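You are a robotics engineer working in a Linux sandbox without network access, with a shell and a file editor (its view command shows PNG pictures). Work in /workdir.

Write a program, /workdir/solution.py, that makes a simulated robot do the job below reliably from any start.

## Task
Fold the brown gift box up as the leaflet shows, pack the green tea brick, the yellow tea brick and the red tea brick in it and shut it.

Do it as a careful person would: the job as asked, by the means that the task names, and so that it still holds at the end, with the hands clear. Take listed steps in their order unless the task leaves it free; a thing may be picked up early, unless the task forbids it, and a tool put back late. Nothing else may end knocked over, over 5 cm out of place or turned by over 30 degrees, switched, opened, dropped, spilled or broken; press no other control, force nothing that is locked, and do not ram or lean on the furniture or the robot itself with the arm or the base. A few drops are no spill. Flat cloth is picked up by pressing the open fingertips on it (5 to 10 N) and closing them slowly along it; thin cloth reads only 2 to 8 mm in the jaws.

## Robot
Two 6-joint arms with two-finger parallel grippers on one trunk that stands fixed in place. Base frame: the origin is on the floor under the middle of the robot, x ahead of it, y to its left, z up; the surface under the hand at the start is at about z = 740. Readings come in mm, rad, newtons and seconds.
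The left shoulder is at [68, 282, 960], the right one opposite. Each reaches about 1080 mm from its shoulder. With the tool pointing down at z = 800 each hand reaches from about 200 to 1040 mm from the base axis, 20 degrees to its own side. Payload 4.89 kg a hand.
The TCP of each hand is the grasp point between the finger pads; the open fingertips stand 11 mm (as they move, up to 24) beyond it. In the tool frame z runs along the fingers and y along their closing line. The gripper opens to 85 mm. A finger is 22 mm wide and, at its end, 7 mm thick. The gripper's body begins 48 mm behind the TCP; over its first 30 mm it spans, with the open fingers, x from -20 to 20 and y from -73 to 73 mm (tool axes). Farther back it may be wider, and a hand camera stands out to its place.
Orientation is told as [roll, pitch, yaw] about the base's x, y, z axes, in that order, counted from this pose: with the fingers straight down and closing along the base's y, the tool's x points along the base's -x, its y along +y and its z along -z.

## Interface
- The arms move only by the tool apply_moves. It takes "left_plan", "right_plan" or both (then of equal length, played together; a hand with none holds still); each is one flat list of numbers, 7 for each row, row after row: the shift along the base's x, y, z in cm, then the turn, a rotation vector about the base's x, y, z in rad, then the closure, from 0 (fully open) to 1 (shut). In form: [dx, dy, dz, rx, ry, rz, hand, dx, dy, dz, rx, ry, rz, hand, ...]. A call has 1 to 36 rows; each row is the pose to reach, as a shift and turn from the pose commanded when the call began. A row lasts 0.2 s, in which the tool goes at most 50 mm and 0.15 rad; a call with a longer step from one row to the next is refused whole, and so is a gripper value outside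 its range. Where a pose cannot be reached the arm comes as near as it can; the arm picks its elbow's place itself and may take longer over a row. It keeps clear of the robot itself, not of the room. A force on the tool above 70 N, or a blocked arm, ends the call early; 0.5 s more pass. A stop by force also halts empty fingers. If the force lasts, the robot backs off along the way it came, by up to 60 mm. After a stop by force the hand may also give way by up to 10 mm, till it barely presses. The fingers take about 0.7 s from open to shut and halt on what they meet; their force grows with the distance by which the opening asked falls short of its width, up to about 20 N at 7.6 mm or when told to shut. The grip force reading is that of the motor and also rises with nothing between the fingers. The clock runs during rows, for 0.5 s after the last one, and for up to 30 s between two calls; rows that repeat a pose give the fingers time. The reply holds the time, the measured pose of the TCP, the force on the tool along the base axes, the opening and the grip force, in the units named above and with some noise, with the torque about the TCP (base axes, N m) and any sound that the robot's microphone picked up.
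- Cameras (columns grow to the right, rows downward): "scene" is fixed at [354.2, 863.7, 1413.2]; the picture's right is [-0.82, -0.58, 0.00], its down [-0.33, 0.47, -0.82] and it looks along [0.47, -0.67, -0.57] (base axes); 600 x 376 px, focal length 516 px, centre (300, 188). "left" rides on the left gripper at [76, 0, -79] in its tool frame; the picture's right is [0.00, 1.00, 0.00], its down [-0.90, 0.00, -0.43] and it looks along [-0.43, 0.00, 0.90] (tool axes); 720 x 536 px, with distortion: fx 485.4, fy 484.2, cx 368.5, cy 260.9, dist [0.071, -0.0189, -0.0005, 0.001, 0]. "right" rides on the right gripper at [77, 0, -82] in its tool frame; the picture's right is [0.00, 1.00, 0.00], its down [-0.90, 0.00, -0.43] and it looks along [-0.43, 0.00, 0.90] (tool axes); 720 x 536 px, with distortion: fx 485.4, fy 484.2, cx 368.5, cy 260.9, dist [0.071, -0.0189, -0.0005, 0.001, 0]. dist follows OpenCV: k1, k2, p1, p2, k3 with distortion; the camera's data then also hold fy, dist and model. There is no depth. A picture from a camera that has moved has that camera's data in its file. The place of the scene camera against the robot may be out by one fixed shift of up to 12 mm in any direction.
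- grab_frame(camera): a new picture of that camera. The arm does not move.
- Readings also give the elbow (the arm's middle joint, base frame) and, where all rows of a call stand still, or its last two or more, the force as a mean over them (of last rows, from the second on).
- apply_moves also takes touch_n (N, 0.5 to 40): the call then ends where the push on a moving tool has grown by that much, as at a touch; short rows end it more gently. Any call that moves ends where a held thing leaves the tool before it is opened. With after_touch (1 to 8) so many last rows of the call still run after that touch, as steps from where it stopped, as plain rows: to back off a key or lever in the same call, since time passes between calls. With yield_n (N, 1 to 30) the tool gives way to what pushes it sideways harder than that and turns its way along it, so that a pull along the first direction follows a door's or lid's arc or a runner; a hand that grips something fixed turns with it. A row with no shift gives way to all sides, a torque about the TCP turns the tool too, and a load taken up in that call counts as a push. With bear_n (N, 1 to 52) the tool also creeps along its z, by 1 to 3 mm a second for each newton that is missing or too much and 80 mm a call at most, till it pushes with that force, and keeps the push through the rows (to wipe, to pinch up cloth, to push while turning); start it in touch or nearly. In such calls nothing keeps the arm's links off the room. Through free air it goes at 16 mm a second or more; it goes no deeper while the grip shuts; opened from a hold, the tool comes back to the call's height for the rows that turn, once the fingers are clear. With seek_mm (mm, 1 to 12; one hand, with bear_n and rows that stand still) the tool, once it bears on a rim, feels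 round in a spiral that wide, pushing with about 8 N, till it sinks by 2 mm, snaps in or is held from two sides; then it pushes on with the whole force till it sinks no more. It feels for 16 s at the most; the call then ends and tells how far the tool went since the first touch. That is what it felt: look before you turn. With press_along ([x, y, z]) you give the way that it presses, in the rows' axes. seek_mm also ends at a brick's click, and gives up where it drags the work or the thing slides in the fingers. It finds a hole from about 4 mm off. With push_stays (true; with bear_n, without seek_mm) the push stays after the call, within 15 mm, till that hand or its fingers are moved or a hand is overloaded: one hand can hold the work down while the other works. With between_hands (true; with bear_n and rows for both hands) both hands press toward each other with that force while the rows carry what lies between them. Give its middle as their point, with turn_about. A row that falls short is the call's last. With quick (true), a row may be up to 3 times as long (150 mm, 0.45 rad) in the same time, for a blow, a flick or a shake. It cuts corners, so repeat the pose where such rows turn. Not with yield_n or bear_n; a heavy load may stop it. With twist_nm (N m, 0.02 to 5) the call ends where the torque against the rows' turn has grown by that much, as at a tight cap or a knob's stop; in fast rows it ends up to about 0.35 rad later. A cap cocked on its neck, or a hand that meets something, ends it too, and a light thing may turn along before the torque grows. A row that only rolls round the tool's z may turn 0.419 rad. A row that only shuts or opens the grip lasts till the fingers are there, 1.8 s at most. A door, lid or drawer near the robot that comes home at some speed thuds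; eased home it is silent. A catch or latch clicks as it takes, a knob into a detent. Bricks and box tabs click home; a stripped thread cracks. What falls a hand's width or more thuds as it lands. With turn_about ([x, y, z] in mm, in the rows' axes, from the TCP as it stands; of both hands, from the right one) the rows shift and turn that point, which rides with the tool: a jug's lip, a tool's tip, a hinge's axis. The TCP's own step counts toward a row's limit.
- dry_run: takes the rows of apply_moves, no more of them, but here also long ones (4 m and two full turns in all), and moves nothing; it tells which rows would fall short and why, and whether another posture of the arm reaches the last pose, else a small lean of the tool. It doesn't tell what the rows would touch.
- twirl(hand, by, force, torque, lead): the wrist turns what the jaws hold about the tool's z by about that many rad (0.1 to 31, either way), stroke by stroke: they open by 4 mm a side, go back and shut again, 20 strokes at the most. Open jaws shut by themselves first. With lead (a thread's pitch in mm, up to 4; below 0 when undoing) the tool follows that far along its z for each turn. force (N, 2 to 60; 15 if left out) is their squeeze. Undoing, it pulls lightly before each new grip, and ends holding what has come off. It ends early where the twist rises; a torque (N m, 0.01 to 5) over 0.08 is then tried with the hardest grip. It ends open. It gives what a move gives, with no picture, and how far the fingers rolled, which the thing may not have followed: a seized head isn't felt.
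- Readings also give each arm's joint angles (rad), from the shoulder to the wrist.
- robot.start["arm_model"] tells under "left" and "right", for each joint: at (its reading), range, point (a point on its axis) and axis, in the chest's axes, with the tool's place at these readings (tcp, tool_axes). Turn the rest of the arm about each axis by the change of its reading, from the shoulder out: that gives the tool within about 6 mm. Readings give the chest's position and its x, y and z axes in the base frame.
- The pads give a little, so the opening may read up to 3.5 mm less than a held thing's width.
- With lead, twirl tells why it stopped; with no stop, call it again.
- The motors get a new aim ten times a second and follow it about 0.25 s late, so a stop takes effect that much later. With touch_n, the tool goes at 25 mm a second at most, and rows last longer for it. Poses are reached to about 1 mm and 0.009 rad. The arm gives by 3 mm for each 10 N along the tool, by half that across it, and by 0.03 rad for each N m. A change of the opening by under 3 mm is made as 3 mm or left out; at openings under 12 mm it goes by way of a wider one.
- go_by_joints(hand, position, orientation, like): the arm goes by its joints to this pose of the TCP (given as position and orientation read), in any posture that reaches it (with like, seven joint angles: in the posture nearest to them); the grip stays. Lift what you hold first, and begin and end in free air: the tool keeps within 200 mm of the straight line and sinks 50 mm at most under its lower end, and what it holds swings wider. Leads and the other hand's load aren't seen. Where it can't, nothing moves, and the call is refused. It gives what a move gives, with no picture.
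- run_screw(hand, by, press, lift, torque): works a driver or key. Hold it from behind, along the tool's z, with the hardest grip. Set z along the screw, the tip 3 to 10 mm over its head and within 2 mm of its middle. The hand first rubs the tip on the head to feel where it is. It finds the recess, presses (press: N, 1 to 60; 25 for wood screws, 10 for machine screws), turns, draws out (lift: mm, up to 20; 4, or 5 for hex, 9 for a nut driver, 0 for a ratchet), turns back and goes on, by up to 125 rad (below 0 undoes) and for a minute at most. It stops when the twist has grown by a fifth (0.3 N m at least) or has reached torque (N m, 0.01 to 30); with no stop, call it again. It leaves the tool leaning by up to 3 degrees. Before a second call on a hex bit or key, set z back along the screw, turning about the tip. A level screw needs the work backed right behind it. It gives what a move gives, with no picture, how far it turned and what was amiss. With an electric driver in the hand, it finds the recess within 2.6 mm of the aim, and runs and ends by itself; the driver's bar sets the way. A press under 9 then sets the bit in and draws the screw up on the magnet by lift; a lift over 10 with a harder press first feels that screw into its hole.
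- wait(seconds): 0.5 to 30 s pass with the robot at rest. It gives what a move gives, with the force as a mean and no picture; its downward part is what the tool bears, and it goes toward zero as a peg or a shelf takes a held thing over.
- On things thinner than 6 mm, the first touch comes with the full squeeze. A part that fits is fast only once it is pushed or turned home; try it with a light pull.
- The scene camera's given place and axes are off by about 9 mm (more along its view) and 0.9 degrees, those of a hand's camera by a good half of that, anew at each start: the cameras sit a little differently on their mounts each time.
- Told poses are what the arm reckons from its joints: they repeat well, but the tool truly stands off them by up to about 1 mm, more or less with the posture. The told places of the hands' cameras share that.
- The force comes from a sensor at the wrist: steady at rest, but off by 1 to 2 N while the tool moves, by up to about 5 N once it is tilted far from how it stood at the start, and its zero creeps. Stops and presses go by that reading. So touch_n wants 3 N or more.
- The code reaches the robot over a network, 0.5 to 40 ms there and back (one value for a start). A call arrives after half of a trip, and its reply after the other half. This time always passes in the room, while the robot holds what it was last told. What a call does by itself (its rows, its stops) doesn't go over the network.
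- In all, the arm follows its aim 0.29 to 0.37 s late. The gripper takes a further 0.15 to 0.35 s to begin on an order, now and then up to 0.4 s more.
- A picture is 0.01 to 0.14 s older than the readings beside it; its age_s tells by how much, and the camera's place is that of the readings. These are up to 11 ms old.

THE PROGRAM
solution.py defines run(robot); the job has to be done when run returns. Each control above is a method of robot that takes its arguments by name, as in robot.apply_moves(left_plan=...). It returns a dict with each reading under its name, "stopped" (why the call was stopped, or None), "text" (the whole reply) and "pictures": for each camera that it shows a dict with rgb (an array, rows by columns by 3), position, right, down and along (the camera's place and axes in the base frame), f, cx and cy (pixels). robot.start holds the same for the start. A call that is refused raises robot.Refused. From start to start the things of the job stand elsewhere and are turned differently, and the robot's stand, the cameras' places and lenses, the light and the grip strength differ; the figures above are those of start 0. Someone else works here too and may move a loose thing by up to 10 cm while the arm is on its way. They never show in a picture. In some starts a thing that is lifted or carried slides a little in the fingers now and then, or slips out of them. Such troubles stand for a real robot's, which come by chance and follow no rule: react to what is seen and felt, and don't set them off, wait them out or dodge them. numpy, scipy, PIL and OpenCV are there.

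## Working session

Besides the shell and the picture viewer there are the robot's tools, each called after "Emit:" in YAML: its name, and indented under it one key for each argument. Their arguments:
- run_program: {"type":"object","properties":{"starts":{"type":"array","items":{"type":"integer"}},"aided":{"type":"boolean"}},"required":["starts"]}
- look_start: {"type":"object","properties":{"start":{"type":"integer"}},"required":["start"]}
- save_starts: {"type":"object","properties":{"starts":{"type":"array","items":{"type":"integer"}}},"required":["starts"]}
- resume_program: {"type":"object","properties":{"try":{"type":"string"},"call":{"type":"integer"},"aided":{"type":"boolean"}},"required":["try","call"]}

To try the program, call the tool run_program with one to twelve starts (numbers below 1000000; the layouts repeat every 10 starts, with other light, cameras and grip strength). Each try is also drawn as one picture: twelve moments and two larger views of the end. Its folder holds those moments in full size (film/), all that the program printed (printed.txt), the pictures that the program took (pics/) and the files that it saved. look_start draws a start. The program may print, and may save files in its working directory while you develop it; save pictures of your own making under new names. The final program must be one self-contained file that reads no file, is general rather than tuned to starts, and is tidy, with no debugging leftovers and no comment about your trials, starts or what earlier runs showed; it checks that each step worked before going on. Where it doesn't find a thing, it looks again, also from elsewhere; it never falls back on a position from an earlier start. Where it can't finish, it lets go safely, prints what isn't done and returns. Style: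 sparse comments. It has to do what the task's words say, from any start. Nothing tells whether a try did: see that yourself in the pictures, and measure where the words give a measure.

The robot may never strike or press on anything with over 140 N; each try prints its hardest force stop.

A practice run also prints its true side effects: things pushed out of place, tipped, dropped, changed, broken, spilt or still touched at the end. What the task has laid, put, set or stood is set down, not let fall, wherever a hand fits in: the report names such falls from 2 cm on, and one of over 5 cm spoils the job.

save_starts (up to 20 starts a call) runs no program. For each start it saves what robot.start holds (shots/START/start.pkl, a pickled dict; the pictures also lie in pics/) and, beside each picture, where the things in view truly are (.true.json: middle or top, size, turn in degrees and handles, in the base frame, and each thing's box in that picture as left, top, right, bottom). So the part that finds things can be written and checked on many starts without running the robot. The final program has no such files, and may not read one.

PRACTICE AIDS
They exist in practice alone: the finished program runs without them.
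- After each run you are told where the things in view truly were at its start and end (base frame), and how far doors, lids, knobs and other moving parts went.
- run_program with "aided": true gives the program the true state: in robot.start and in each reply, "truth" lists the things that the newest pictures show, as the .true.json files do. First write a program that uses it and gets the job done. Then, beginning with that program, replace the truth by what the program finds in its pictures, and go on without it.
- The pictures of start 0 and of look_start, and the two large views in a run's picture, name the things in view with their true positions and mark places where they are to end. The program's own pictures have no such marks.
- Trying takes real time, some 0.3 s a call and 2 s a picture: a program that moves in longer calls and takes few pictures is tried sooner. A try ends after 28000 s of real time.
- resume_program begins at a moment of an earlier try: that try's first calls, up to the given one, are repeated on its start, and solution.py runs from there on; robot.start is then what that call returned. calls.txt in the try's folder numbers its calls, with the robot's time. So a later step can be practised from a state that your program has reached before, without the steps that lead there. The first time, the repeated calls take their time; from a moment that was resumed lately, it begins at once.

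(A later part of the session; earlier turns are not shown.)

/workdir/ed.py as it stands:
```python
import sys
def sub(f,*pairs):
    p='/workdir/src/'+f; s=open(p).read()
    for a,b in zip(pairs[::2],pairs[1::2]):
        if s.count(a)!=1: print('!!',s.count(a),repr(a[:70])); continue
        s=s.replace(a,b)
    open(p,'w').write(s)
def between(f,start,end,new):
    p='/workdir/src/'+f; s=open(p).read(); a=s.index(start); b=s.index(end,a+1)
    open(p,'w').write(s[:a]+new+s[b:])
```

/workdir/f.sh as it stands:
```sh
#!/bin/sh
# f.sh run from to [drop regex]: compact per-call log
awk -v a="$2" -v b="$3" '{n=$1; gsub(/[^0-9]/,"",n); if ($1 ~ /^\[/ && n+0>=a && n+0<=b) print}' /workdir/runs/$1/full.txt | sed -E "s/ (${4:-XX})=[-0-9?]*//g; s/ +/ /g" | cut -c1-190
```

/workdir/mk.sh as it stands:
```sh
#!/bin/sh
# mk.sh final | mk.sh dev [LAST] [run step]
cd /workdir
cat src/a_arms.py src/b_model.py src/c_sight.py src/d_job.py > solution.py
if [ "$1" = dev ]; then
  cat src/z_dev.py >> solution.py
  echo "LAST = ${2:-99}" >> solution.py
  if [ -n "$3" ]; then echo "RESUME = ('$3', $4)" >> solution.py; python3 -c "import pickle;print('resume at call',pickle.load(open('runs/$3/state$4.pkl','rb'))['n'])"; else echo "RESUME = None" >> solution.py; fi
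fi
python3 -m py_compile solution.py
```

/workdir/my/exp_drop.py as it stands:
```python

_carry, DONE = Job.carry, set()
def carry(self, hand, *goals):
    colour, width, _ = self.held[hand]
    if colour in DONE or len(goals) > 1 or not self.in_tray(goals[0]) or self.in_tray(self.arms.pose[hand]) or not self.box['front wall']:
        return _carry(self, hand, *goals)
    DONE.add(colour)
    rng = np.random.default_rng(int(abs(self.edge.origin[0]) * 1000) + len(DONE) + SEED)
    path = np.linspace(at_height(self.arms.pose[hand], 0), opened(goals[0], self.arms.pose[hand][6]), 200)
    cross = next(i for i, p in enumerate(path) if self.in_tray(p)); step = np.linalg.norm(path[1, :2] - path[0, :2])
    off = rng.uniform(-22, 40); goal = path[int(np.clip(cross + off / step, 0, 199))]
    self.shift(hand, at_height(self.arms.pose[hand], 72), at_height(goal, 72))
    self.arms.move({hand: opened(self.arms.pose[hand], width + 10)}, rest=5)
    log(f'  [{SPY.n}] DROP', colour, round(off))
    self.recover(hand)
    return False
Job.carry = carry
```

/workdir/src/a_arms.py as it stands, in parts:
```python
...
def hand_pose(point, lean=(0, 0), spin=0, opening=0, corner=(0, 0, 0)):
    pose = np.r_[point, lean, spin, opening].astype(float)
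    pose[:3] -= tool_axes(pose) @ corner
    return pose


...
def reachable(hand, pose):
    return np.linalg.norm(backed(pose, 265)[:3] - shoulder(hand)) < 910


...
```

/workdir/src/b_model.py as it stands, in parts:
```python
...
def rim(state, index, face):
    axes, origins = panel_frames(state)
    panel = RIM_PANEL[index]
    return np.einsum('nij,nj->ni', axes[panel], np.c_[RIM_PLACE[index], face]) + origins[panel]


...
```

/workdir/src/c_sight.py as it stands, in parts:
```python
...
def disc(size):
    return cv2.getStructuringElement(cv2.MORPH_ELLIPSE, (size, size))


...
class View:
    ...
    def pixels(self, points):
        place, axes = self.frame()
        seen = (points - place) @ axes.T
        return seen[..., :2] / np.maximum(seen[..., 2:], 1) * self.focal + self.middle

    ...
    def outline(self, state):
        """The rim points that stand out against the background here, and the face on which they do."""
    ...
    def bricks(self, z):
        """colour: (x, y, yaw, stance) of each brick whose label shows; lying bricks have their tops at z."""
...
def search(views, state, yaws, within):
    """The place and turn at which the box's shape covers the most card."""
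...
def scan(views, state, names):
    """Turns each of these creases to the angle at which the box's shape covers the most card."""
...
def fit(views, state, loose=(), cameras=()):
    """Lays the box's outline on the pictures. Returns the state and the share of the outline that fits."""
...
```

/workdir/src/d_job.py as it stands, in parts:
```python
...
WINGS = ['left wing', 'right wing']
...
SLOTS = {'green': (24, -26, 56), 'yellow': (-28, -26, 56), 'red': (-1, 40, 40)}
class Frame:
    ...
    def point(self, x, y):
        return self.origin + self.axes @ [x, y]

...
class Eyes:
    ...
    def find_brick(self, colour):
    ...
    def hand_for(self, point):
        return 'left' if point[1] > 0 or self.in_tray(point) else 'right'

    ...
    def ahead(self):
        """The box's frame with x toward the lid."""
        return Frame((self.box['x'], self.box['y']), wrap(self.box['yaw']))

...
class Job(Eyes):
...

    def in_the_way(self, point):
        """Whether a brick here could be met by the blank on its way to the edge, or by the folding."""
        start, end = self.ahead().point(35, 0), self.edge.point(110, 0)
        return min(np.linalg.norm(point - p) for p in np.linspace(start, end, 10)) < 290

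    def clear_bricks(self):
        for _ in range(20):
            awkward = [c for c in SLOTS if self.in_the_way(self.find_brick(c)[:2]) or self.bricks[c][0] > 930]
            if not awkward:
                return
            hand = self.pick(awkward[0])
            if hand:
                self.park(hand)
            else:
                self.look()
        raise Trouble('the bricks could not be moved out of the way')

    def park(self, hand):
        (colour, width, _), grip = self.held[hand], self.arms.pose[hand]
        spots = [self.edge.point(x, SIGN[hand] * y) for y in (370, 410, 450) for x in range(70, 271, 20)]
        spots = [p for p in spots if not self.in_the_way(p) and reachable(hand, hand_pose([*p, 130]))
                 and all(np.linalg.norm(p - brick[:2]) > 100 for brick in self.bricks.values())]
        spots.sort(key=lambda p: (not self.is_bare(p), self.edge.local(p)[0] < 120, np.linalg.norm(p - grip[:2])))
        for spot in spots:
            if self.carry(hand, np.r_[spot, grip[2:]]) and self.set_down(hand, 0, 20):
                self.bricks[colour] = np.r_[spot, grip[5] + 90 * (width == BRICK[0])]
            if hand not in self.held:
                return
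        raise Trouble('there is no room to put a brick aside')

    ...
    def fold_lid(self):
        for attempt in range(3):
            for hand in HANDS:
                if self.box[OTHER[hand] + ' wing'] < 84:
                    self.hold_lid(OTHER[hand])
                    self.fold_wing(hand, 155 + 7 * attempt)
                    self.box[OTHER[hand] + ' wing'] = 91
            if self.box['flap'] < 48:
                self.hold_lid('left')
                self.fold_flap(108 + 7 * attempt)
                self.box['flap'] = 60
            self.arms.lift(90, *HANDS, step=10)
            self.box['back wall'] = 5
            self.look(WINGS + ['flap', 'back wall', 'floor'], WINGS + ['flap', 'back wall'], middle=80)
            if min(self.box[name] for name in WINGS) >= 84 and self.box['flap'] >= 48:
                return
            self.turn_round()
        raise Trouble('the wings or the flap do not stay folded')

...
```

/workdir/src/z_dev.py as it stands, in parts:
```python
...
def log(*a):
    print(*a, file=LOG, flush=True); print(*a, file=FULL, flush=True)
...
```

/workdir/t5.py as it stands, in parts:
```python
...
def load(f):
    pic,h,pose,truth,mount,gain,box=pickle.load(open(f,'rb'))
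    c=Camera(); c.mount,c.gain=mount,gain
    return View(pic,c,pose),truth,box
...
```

```bash
cd /workdir; python3 - <<'E'
from ed import *
between('d_job.py',"    def in_the_way(","    def clear_bricks",'''    def well_placed(self, point, margin=0):
        """Whether a brick here is in easy reach, and safe from the blank's way to the edge and from the folding."""
        way = np.linspace(self.ahead().point(35, 0), self.edge.point(110, 0), 10)
        return (np.linalg.norm(way - point, axis=1).min() > 290 + margin
                and reachable(self.hand_for(point), hand_pose([point[0] + margin, point[1], 130])))

''')
sub('d_job.py',"[c for c in SLOTS if self.in_the_way(self.find_brick(c)[:2]) or self.bricks[c][0] > 930]","[colour for colour in SLOTS if not self.well_placed(self.find_brick(colour)[:2])]",
"""if not self.in_the_way(p) and reachable(hand, hand_pose([*p, 130]))
""","""if self.well_placed(p, 12)
""")
E
sh f.sh 046_start31 268 309 'L[BFS]E?|R[BFS]E?|FW|IW' | cut -c1-170
```

```text
 [268] bricks z21 green[758.7 26.4 -0. 0. ] err[ 0.7 0.4 -0. ] yellow[758.5 -24.8 0.2 0. ] err[0.5 1.2 0.2] 
 [268] bricks z21 green[758.7 26.4 -0. 0. ] err[ 0.7 0.4 -0. ] yellow[758.5 -24.8 0.2 0. ] err[0.5 1.2 0.2] 
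 [268] >put_in red
[269] l:[ 370 -130 127] F[ 0.1 -0.2 0.2] w64.0 r:[-400 133 261] F[ 0.9 -0.3 1.2] box[-1 1] -0 BW=46? LW=91 FL=61 RW=90 WT=82
 [270] bricks z18 red[857.4 370.5 -88.6 0. ] err[ 0.4 1.5 -0.6] 
[271] l:[ 370 -127 39] F[ 0.4 -0.2 -0.4] w64.0 box[-1 1] -0 BW=46? LW=91 FL=61 RW=90 WT=82
 [272] bricks z18 red[857.6 371. -88.5 0. ] err[ 0.6 2. -0.5] 
[273] l:[ 370 -128 34] F[ 0.5 -0.4 -0.1] w64.0 box[-1 1] -0 BW=46? LW=91 FL=61 RW=90 WT=82
[274] l:[ 370 -128 8] F[0.7 0.2 0.3] w64.0 box[-1 1] -0 BW=46? LW=91 FL=61 RW=90 WT=82
[275] l:[ 370 -128 8] F[ 0.8 -0.1 -0.8] w40.0 box[-1 1] -0 BW=46? LW=91 FL=61 RW=90 WT=82
[276] l:[179 -62 36] F[ 0.8 -0.2 -0.7] w40.0 box[-1 1] -0 BW=46 LW=91? FL=61 RW=90? WT=82
 [277] bricks z46 red[794.9 179.4 0.1 0. ] err[0.9 0.4 0.1] 
[278] l:[ 0 42 73] F[ 0.7 -0.1 -0.6] w40.0 box[-1 1] -0 BW=46 LW=91? FL=61? RW=90 WT=82
 [279] STOP stopped in row 17 (left hand): the force on the tool changed by as much as was asked; the commanded pose now l
[279] l:[-1 43 14] F[ 0.3 -0.2 0.7] w40.0 box[-1 1] -0 BW=46 LW=91? FL=61? RW=90 WT=82
[280] l:[-1 43 13] F[ 0.6 -0.4 0.2] w45.5 box[-1 1] -0 BW=46 LW=91? FL=61? RW=90 WT=82
[281] l:[-1 43 70] F[ 0.5 -0.1 -0.6] w45.5 box[-1 1] -0 BW=46 LW=91? FL=61? RW=90 WT=82
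[282] l:[ 71 105 265] F[-0.2 0. 0. ] r:[-150 105 265] F[ 2.6 -0.7 0.4] box[-1 1] -0 BW=46 LW=91 FL=61 RW=90 WT=82
 [284] fit q0.99 [731.3 0.1 -89.9] err[1.3 1.1 0.1] BW=41 FL=61
 [284] fit q0.99 [731.3 0.1 -89.9] err[1.3 1.1 0.1] BW=41 FL=61 | BW=46 LW=91 FL=61 RW=90 WT=82
[285] r:[-399 133 260] F[1.1 0.3 0.6] box[-1 1] -0 BW=46 LW=91? FL=61 RW=90 WT=82
[286] l:[ 0 -13 139] F[ 0.3 -0.6 -0.4] box[-1 1] -0 BW=46 LW=91 FL=61? RW=90? WT=82
 [287] bricks z21 green[758.7 26.5 -0.1 0. ] err[ 0.7 0.5 -0.1] yellow[758.6 -24.7 0. 0. ] err[0.6 1.3 0. ] red[689.9 -0.3 -0.1 0. ] err[ 0.9 1.7 -0.1] 
 [287] bricks z21 green[758.7 26.5 -0.1 0. ] err[ 0.7 0.5 -0.1] yellow[758.6 -24.7 0. 0. ] err[0.6 1.3 0. ] red[689.9 -0.3 -0.1 0. ] err[ 0.9 1.7 -0.1] 
 [287] bricks z21 green[758.7 26.5 -0.1 0. ] err[ 0.7 0.5 -0.1] yellow[758.6 -24.7 0. 0. ] err[0.6 1.3 0. ] red[689.9 -0.3 -0.1 0. ] err[ 0.9 1.7 -0.1] 
[288] l:[62 0 60] F[0.4 0.7 0.2] r:[-235 0 60] F[ 3.2 -1.2 1. ] box[-1 1] -0 BW=46? LW=91 FL=61 RW=90 WT=82
[289] l:[62 0 48] F[ 2.2 5.1 14.4] box[-1 1] -0 BW=46? LW=91 FL=61 RW=90 WT=82
[290] l:[62 0 48] F[ 1.9 4.7 14.2] r:[-63 0 97] F[ 2.8 -2.4 0.8] box[-1 1] -0 BW=90 LW=91 LID=6 FL=61 RW=90 WT=82
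[291] l:[62 0 48] F[ 2.8 3.8 13.4] r:[-25 0 77] F[-2.6 -0.2 7.6] box[-1 0] -0 BW=91 LW=91 LID=53 FL=60 RW=90 WT=82
[292] l:[62 -1 48] F[ 2.8 3.3 13.5] r:[-54 0 62] F[1.8 0.8 7.9] w76.4 box[-1 0] -0 BW=86 LW=91 LID=59 FL=53 RW=90? WT=82
 [293] STOP stopped in row 6 (right hand): the held thing left the tool; the commanded pose is now the measured one
[293] r:[-45 1 57] F[ 3.9 -2. 2.5] w63.7 box[-1 0] -0 BW=85 LW=91 LID=61 FL=50 RW=90? WT=82
[294] l:[62 -1 48] F[ 3.9 3.5 13.4] r:[-45 0 56] F[0.1 1.7 7.7] w64.0 box[-1 0] -0 BW=86 LW=91 LID=61 FL=51 RW=90? WT=82
[295] l:[110 0 59] F[0. 0.6 0.3] r:[-44 0 54] F[ 4.3 -2. 2.5] w63.7 box[-1 0] -0 BW=89 LW=91 LID=59 FL=49 RW=90 WT=82
[296] l:[95 0 75] F[0.7 0.1 0.5] r:[-42 -1 49] F[ 2.7 -1.6 3. ] w63.7 box[0 0] -0 BW=90 LW=91 LID=68 FL=49 RW=90 WT=82
[297] l:[59 0 66] F[ 4.5 -0.9 0.4] r:[-42 -1 49] F[ 1.2 -1.2 3.8] w64.0 box[0 0] -0 BW=85 LW=91 LID=74 FL=100 RW=90? WT=82
[298] l:[60 0 59] F[ 4.2 -0.9 0.6] r:[-41 -1 47] F[ 0.7 -0.1 5.3] w64.0 box[0 0] -0 BW=85 LW=90 LID=77 FL=101 RW=90? WT=82
[299] l:[61 0 53] F[3.9 0.9 0.6] r:[-40 -1 45] F[ 1.1 -0.2 6.3] w64.5 box[0 0] -0 BW=86 LW=90 LID=80 FL=100 RW=90? WT=82
[300] l:[64 0 51] F[3.8 0.3 0.3] r:[-40 -1 42] F[1.2 0.6 6.9] w64.5 box[0 0] -0 BW=86 LW=90 LID=83 FL=92 RW=90? WT=82
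[301] l:[49 0 75] F[ 0.6 -0.4 0. ] box[2 0] -0 BW=86 LW=90 LID=86 FL=91 RW=90? WT=82
[302] l:[50 0 56] F[ 1.2 -0.5 1.3] box[2 0] -0 BW=87 LW=90 LID=89 FL=89 RW=90? WT=82
[303] r:[-110 -1 109] F[ 3.4 -1.6 0.8] w63.2 box[2 0] -0 BW=87? LW=90 LID=89 FL=89 RW=89 WT=82
[304] l:[51 0 48] F[-1.8 1.2 5.9] box[2 0] -0 BW=87? LW=90 LID=92 FL=87 RW=89 WT=82
[305] l:[51 0 48] F[-1.5 0.9 6. ] r:[-110 0 109] F[ 3.7 -2. 0.6] w63.2 box[2 0] -0 BW=87? LW=90 LID=92 FL=87 RW=89 WT=82
[306] l:[52 0 70] F[ 0.4 -0.3 0. ] r:[-110 -1 109] F[ 3.6 -1.6 0.9] w63.2 box[2 0] -0 BW=87 LW=90 LID=92 FL=87 RW=89 WT=82
[307] l:[109 151 242] F[-1.3 -0.5 0.6] r:[-107 152 242] F[ 3.6 -0.4 -0.3] box[2 0] -0 BW=87 LW=90? LID=92 FL=87 RW=89 WT=82
 [309] fit q1.00 [732.6 3. -89.8] err[1.6 1. 0.2] BW=88 LID=90
 [309] fit q1.00 [732.6 3. -89.9] err[1.6 1. 0.1] BW=88 LID=90
 [309] fit q1.00 [732.6 3. -89.9] err[1.6 1. 0.1] BW=88 LID=90 | BW=87 LW=90? LID=92 FL=87 RW=89 WT=82
```

```bash
cd /workdir; grep -c MOVED runs/0{3,4}*/log.txt | grep -v ":0"; python3 - <<'E'
import pickle,glob,numpy as np,re
for D in sorted(glob.glob('runs/03[0-9]*')+glob.glob('runs/04*')):
    try: H=pickle.load(open(D+'/hist.pkl','rb'))
    except Exception: continue
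    steps=[(int(m[2]),m[1]) for m in re.findall(r'== (\d+) (\w+) from call (\d+)',open(D+'/log.txt').read())]
    if not steps or steps[0][0]: continue
    out=[];last=None;low=False
    for n,Q,T,o,yaw,B,*_ in H:
        b=T.get('')
        if not b: continue
        c=np.array(b['centre'])
        low=low or any(q[2]-740<60 and np.linalg.norm(q[:2]-c[:2])<280 for q in Q.values())
        if last is None or (c!=last).any():
            if last is not None and np.linalg.norm(c-last)>12 and not low: out.append((int(n),[s for k,s in steps if k<int(n)][-1],(c-last).round().tolist()))
            last=c
        if len(B)>=0 and not any(q[2]-740<60 and np.linalg.norm(q[:2]-c[:2])<280 for q in Q.values()) and int(n)%1==0: low=low and False
    spots=[l.split()[0] for l in open(D+'/log.txt') if '>spot' in l][:1]
    print(D[5:],out[:4],end=' ; ')
E
```

```text
032_start6 [] ; 034_start0 [(134, 'fold_front', [24.0, -160.0, 180.0]), (137, 'fold_front', [-36.0, 1.0, -6.0]), (140, 'fold_front', [-35.0, 2.0, -12.0])] ; 034_start1 [] ; 034_start2 [(137, 'fold_front', [-20.0, -79.0, 127.0])] ; 034_start3 [(133, 'fold_front', [-12.0, -58.0, 111.0])] ; 037_start10 [] ; 037_start12 [] ; 037_start13 [] ; 037_start14 [] ; 037_start15 [] ; 037_start17 [] ; 037_start18 [] ; 037_start19 [] ; 040_start11 [] ; 040_start16 [] ; 040_start20 [] ; 040_start22 [] ; 040_start23 [] ; 040_start24 [] ; 040_start27 [] ; 040_start28 [] ; 043_start21 [] ; 043_start25 [(253, 'pack', [-29.0, 7.0, 0.0]), (275, 'pack', [-31.0, 5.0, -1.0]), (297, 'pack', [-32.0, 5.0, 0.0]), (319, 'pack', [-33.0, 5.0, 0.0])] ; 043_start26 [(315, 'pack', [-30.0, 1.0, 0.0]), (337, 'pack', [-32.0, 5.0, 0.0]), (359, 'pack', [-32.0, 4.0, 1.0]), (381, 'pack', [-31.0, 3.0, 0.0])] ; 043_start29 [] ; 043_start30 [(243, 'pack', [-24.0, 9.0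, 0.0]), (265, 'pack', [-34.0, 1.0, 0.0]), (292, 'pack', [50.0, 36.0, 1.0])] ; 043_start33 [] ; 044_start21 [] ; 044_start25 [] ; 044_start26 [] ; 044_start29 [] ; 044_start30 [] ; 044_start33 [] ; 046_start31 [] ; 046_start32 [] ; 046_start34 [] ; 046_start35 [] ; 046_start36 [] ; 046_start37 [] ; 046_start38 [] ; 046_start39 [] ; 046_start40 [] ; 046_start43 [] ; 
```

```bash
cd /workdir; python3 - <<'E'
import glob,re,collections,numpy as np
S=collections.defaultdict(lambda: collections.defaultdict(list)); calls=collections.defaultdict(list)
for D in sorted(glob.glob('runs/040*')+glob.glob('runs/043*')+glob.glob('runs/044*')+glob.glob('runs/046*')):
    step=None; n0=0
    for l in open(D+'/log.txt'):
        m=re.match(r'== (\d+) (\w+) from call (\d+)',l)
        if m:
            if step: calls[step].append(int(m[3])-n0)
            step=m[2]; n0=int(m[3]); continue
        m=re.search(r'fit q([\d.]+) .*?err\[(.*?)\](.*?)(\||$)',l)
        if m and not (step=='pack' and D[5:8] in('043',)):
            S[step]['q'].append(float(m[1])); e=np.abs(np.array(m[2].split(),float)); S[step]['exy'].append(e[:2].max()); S[step]['eyaw'].append(e[2])
            for k,v in re.findall(r'(\w+)=(-?\d+)',m[3]): S[step][k].append(int(v))
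for s in S: print(s,sorted(collections.Counter(calls[s]).items()) if s not in('pack','clear_bricks','line_up') else '', ' '.join(f'{k}:{min(v):g}..{max(v):g}' for k,v in S[s].items()))
E
```

```text
survey [(24, 30)] q:0.9..0.99 exy:0.1..1 eyaw:0..0.6
line_up  q:0.96..1 exy:0.3..2.4 eyaw:0..0.8
fold_sides [(17, 29)] q:0.99..1 exy:0.3..2.2 eyaw:0..0.6 LS:88..93 RS:88..91 LBE:-28..-16 LFE:-25..-13 RBE:-27..-17 RFE:-27..-16
fold_ears [(27, 29)] q:0.96..1 exy:0.2..2.1 eyaw:0..0.7 LS:82..86 RS:81..85 LBE:90..95 LFE:78..84 RBE:89..95 RFE:77..84
fold_front [(27, 28)] q:0.89..1 exy:0..2.2 eyaw:0..0.6 FW:87..143
turn_round [(12, 28)] q:0.99..1 exy:0.4..2 eyaw:0..0.7 BW:-2..2
fold_lid [(21, 28)] q:0.99..1 exy:0.2..2 eyaw:0..0.5 LW:86..96 RW:89..97 FL:60..60 BW:3..9 tilt:-2..0
stand_lid [(10, 28)] q:0.89..1 exy:0.1..2.4 eyaw:0..0.6 LW:86..93 RW:87..93 FL:55..62 BW:43..48 LID:-1..5
turn_sideways [(11, 28)] q:0.88..1 exy:0.1..1.4 eyaw:0..0.5 LW:85..93 RW:84..95 FL:57..61 BW:40..46 LID:1..9
pack  q:0.88..1 exy:0.1..1.4 eyaw:0..0.5 BW:34..46 FL:52..62 LW:87..87 RW:80..82 LID:4..5
shut [] q:0.92..1 exy:0.2..1.7 eyaw:0.1..0.6 BW:84..88 LID:90..96
```

```bash
cd /workdir; sh mk.sh final; grep -A3 "== 8" runs/046_start34/log.txt | cut -c1-200; cat > t11.py <<'E'
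from t5 import *
n=int(sys.argv[2])
vs=[load(f'runs/{sys.argv[1]}/v{k:03d}.pkl') for k in (n-1,n)]
views=[v[0] for v in vs]; box=vs[0][2]
loose=WINGS+['flap','back wall','floor']
for f in (0,30,60,90):
    b,q=fit(views,{**box,'flap':f},loose); print(f,round(b['flap']),q, round(scan(views,b,['flap'])['flap']))
b,q=fit(views,box,loose)
ims=[]
for v in views:
    im=np.clip(v.rgb,0,255).astype(np.uint8).copy(); im[v.free==0]//=2
    for p in v.pixels(rim(b,*v.outline(b))): cv2.circle(im,tuple(p.round().astype(int)),1,(255,0,0),-1)
    ims.append(im)
cv2.imwrite('my/a.png',np.hstack(ims)[...,::-1])
E
n=$(grep -A1 "== 8" runs/046_start34/log.txt | tail -1 | sed -E 's/ *\[([0-9]+)\].*/\1/'); python3 t11.py 046_start34 $n
```

```text
== 8 fold_lid from call 177
  [198] fit q1.00 [ 790.9   14.  -180.1] err[ 0.9 -1.  -0.1] LW=90 RW=92 FL=60 BW=3 tilt=-1 | BW=6 FW=89? IW=93? LBE=88 LFE=90 LW=90 LS=90 FL=60 RBE=88 RFE=90? RW=91 RS=90 WT=86
== 9 stand_lid from call 198
  [208] fit q1.00 [ 792.    14.1 -179.9] err[ 1.  -0.9  0.1] LW=90 RW=92 FL=61 BW=44 LID=4 | BW=47 FW=89? IW=93? LBE=88 LFE=90 LW=90 LS=90 LID=1 FL=60 RBE=89 RFE=90? RW=91 RS=90 WT=86
0 0 1.0 0
30 30 1.0 30
60 60 1.0 60
90 90 1.0 90
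```

View /workdir/my/a.png

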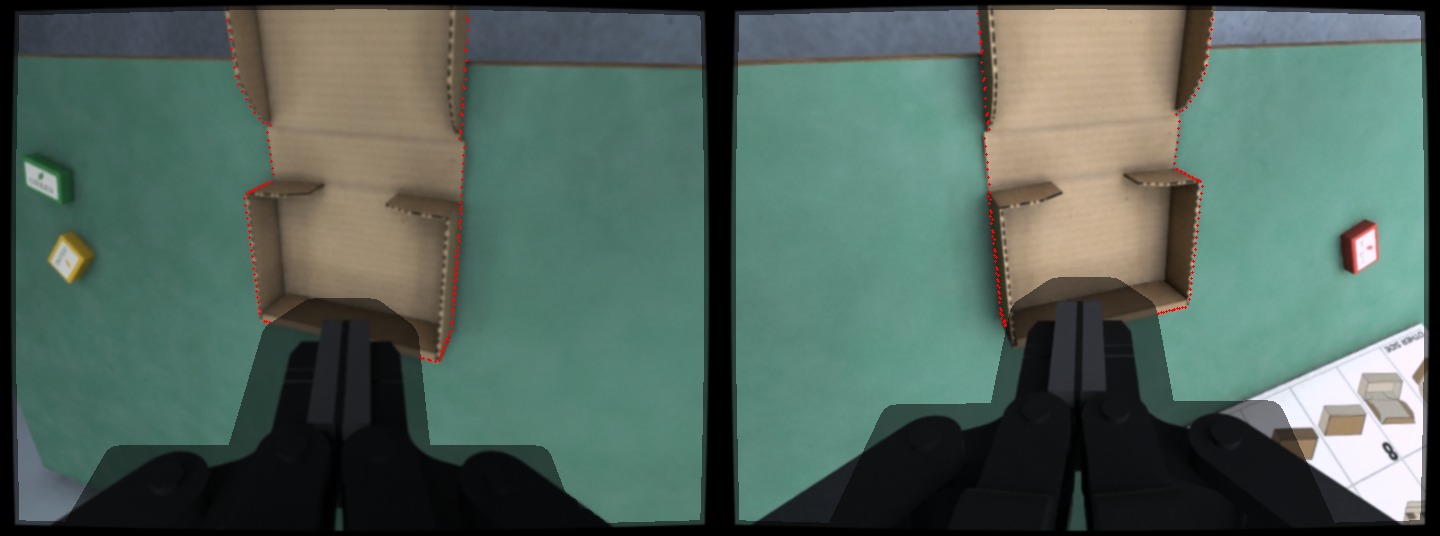

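```bash
cd /workdir; python3 - <<'E'
from t5 import *
import re
ims=[]
for D in sorted(glob.glob('runs/046_*'))+['runs/044_start26']:
    t=open(D+'/log.txt').read(); m=re.search(r'== 8.*\n *\[(\d+)\]',t)
    if not m: continue
    v=load(f'{D}/v{int(m[1]):03d}.pkl')[0]
    im=np.clip(v.rgb,0,255).astype(np.uint8).copy(); im[(v.card-cv2.erode(v.card,disc(5)))>0]=(255,0,0)
    ims.append(cv2.resize(im[:240],None,fx=.6,fy=.6,interpolation=cv2.INTER_AREA))
ims+=[0*ims[0]]*(12-len(ims))
cv2.imwrite('my/a.png',np.vstack([np.hstack(ims[i:i+3]) for i in range(0,12,3)])[...,::-1])
E
```

```text
(no output)
```

View /workdir/my/a.png

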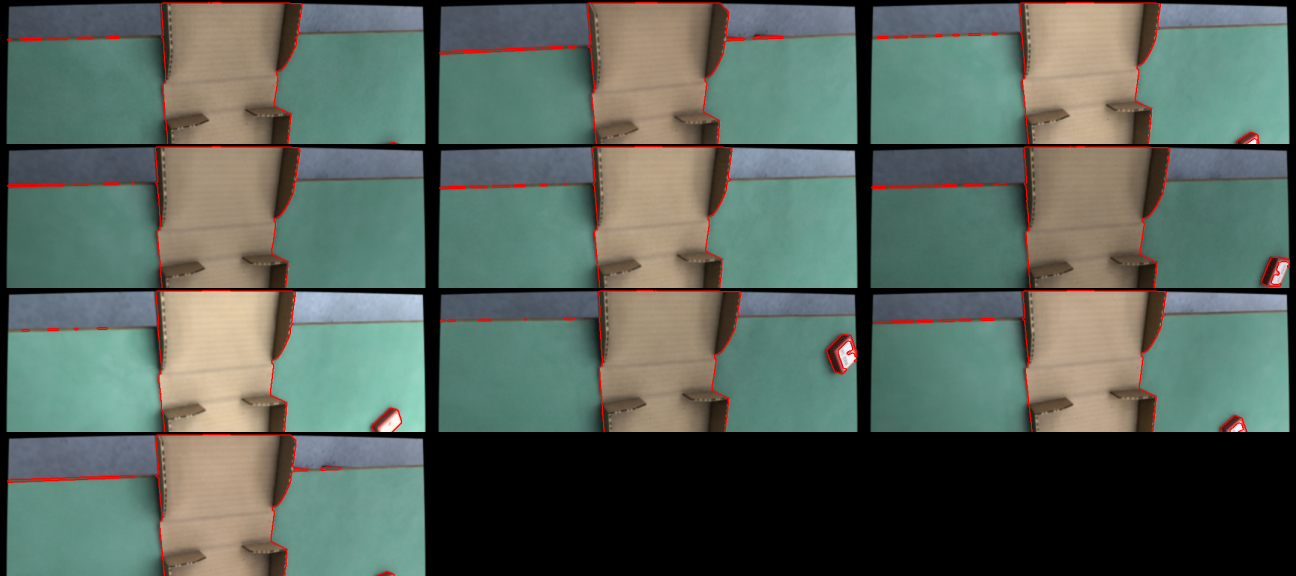

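```bash
cd /workdir; python3 - <<'E'
from ed import *
sub('d_job.py',"middle=80)","middle=150)")
E
sed -n '/    # Bricks/,/    # The flat blank/p' src/d_job.py
```

```text
    # Bricks

    def grip_on(self, hand, brick, spin, opening):
        """The pose for gripping a brick, leaning toward the shoulder where it lies far off."""
        spin += wrap(brick[2] - spin, 90)
        back = unit(spin) * np.copysign(1, unit(spin) @ (shoulder(hand)[:2] - brick[:2]))
        grip = first_reachable(hand, (hand_pose([*brick[:2], 50], lean * back, spin, opening)
                                      for lean in range(0, 41, 4)))
        return at_height(grip, 7 + 0.06 * slant_of(grip))

    def ways_to_grip(self, hand, colour, wanted):
        """Spin, opening and width of each grip that the arm and the things nearby allow, the best first."""
        brick, ways = self.bricks[colour], []
        for k in range(4):
            spin, width = wrap(brick[2] + 90 * k), BRICK[1 - k % 2]
            for opening in (width + 24, width + 10):
                grip = self.grip_on(hand, brick, spin, opening)
                free = self.clear_of_box(grip) and self.clear_of_bricks(grip, colour)
                if free and abs(spin) < 140 and reachable(hand, grip):
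                    ways.append((round(slant_of(grip)), width != wanted, abs(spin), (spin, opening, width)))
                    break
        return [way[-1] for way in sorted(ways)]

    def approach(self, hand, colour, spin, opening):
        """Brings the open hand over a brick, looking twice. Returns the brick unless it has gone elsewhere."""
        arms, brick = self.arms, self.bricks[colour]
        above = backed(self.grip_on(hand, brick, spin, opening), 120)
        arms.travel({OTHER[hand]: arms.aside(OTHER[hand]), hand: eased(hand, above)}, 220, rest=2)
        seen = self.sight(self.picture(hand), colour, brick)
        if seen is None or np.linalg.norm(seen[:2] - brick[:2]) > 25:
            self.spot(colour, (brick if seen is None else seen)[:2])
            return None
        self.bricks[colour], grip = seen[:3], self.grip_on(hand, seen, spin, opening)
        if seen[3] != LYING:
            return seen
        if not self.clear_of_box(grip):
            return None
        arms.move({hand: [eased(hand, backed(grip, 75)), backed(grip, 32)]}, rest=3)
        if colour in self.fallen:
            return seen
        near = self.sight(self.picture(hand), colour, seen)
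        if near is None or np.linalg.norm(near[:2] - seen[:2]) > 8:
            self.spot(colour, seen[:2])
            return None
        return np.r_[near[:3], LYING]

    def pick(self, colour, wanted=None):
        """Takes up a brick, by the width wanted if it can, and returns the hand. Else it only frees the brick."""
        arms, misses = self.arms, 0
        for _ in range(8):
            hand = self.hand_for(self.find_brick(colour))
            ways = self.ways_to_grip(hand, colour, wanted)
            if misses >= min(len(ways), 2):
                break
            spin, opening, width = ways[misses]
            brick = self.approach(hand, colour, spin, opening)
            if brick is None:
                continue
            if brick[3] != LYING:
                break
            grip = self.grip_on(hand, brick, spin, opening)
            arms.move({hand: backed(grip, 26)}, rest=0)
            if arms.move({hand: grip}, 4, touch=6):
                arms.move({hand: opened(grip, width - 10)}, rest=3)
                if -3.5 < arms.width(hand) - width < 1.5:
                    self.held[hand] = colour, width, grip[2]
                    del self.bricks[colour]
                    return hand
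                arms.move({hand: grip}, rest=3)
            arms.lift(60, hand, step=15)
            misses += 1
        self.rake(colour)
        return None

    def rake(self, colour):
        """Draws a brick into the open by a fingertip on its top, which also lays it flat."""
        arms, frame = self.arms, self.behind()
        brick = self.spot(colour, self.find_brick(colour)[:2])
        if brick is None:
            return
        way = frame.point(*SLOTS['red'][:2]) - brick[:2]
        if not self.in_tray(brick):
            away = brick[:2] - frame.origin
            way = 50 * away / np.linalg.norm(away)
            way[0] = np.clip(way[0], self.edge.origin[0] + 70 - brick[0], max(0, 900 - brick[0]))
        if brick[3] == UPRIGHT:
            way = unit(brick[2] + 90) * np.copysign(30, way @ unit(brick[2] + 90))
        way *= np.clip(np.linalg.norm(way), 10 if brick[3] == LYING else 30, 47) / np.linalg.norm(way)
        hand = self.hand_for(brick)
        finger = eased(hand, hand_pose([*brick[:2], 68], spin=wrap(np.degrees(np.arctan2(way[1], way[0])) + 90, 180)))
        arms.travel({OTHER[hand]: arms.aside(OTHER[hand]), hand: finger}, 220)
        if not arms.move({hand: at_height(finger, 10)}, 3, touch=4):
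            strokes = int(np.linalg.norm(way) / 16) + 1
            for _ in range(strokes):
                if arms.pose[hand][2] > 15:
                    arms.stroke(hand, way / strokes, 5)
        arms.lift(90, hand, step=15)
        self.fallen.add(colour)
        self.spot(colour, brick[:2] + way)

    def shift(self, hand, *path):
        """Moves a brick. Returns whether it is still in the fingers."""
        arms, width = self.arms, self.held[hand][1]
        kept = arms.move({hand: [opened(eased(hand, pose), width - 10) for pose in path]}, 25, laden=True)
        if kept and arms.width(hand) > width - 7:
            return True
        self.recover(hand)
        return False

    def recover(self, hand):
        """Looks for the brick that has slipped from this hand."""
        arms, (colour, width, _) = self.arms, self.held.pop(hand)
        self.fallen.add(colour)
        arms.move({hand: opened(arms.pose[hand], width + 6)}, rest=3)
        self.spot(colour, arms.pose[hand][:2])

    def carry(self, hand, *goals):
        """Takes a brick over each goal in turn, as low as the box allows. Returns whether it is still held."""
        for goal in goals:
            start = self.arms.pose[hand]
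            for z in (35, 72, 175):
                way = at_height(start, z), opened(at_height(goal, z), start[6])
                if all(self.clear_of_box(eased(hand, pose), laden=True) for pose in np.linspace(*way, 40)):
                    break
            if not self.shift(hand, *way):
                return False
        return True

    def set_down(self, hand, surface, clearance):
        """Lowers the brick and lets it go. Returns False if it slips, or if something is in the way."""
        arms, (_, width, height) = self.arms, self.held[hand]
        above, goal = arms.pose[hand], at_height(arms.pose[hand], surface + height - 0.5)
        arms.move({hand: goal}, 4, touch=5, laden=True)
        if arms.width(hand) < width - 7:
            self.recover(hand)
            return False
        if arms.pose[hand][2] > goal[2] + 12:
            self.shift(hand, above)
            return False
        arms.move({hand: opened(arms.pose[hand], width + clearance)}, rest=3)
        del self.held[hand]
        arms.lift(70, hand, step=12)
        return True

    def well_placed(self, point, margin=0):
        """Whether a brick here is in easy reach, and safe from the blank's way to the edge and from the folding."""
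        way = np.linspace(self.ahead().point(35, 0), self.edge.point(110, 0), 10)
        return (np.linalg.norm(way - point, axis=1).min() > 290 + margin
                and reachable(self.hand_for(point), hand_pose([point[0] + margin, point[1], 130])))

    def clear_bricks(self):
        for _ in range(20):
            awkward = [colour for colour in SLOTS if not self.well_placed(self.find_brick(colour)[:2])]
            if not awkward:
                return
            hand = self.pick(awkward[0])
            if hand:
                self.park(hand)
            else:
                self.look()
        raise Trouble('the bricks could not be moved out of the way')

    def park(self, hand):
        (colour, width, _), grip = self.held[hand], self.arms.pose[hand]
        spots = [self.edge.point(x, SIGN[hand] * y) for y in (370, 410, 450) for x in range(70, 271, 20)]
        spots = [p for p in spots if self.well_placed(p, 12)
                 and all(np.linalg.norm(p - brick[:2]) > 100 for brick in self.bricks.values())]
        spots.sort(key=lambda p: (not self.is_bare(p), self.edge.local(p)[0] < 120, np.linalg.norm(p - grip[:2])))
        for spot in spots:
            if self.carry(hand, np.r_[spot, grip[2:]]) and self.set_down(hand, 0, 20):
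                self.bricks[colour] = np.r_[spot, grip[5] + 90 * (width == BRICK[0])]
            if hand not in self.held:
                return
        raise Trouble('there is no room to put a brick aside')

    # The flat blank
```

```bash
cd /workdir; sh mk.sh dev; cat my/exp_drop.py >> solution.py; echo "SEED = 1" >> solution.py; python3 -m py_compile solution.py
```

```text
(no output)
```

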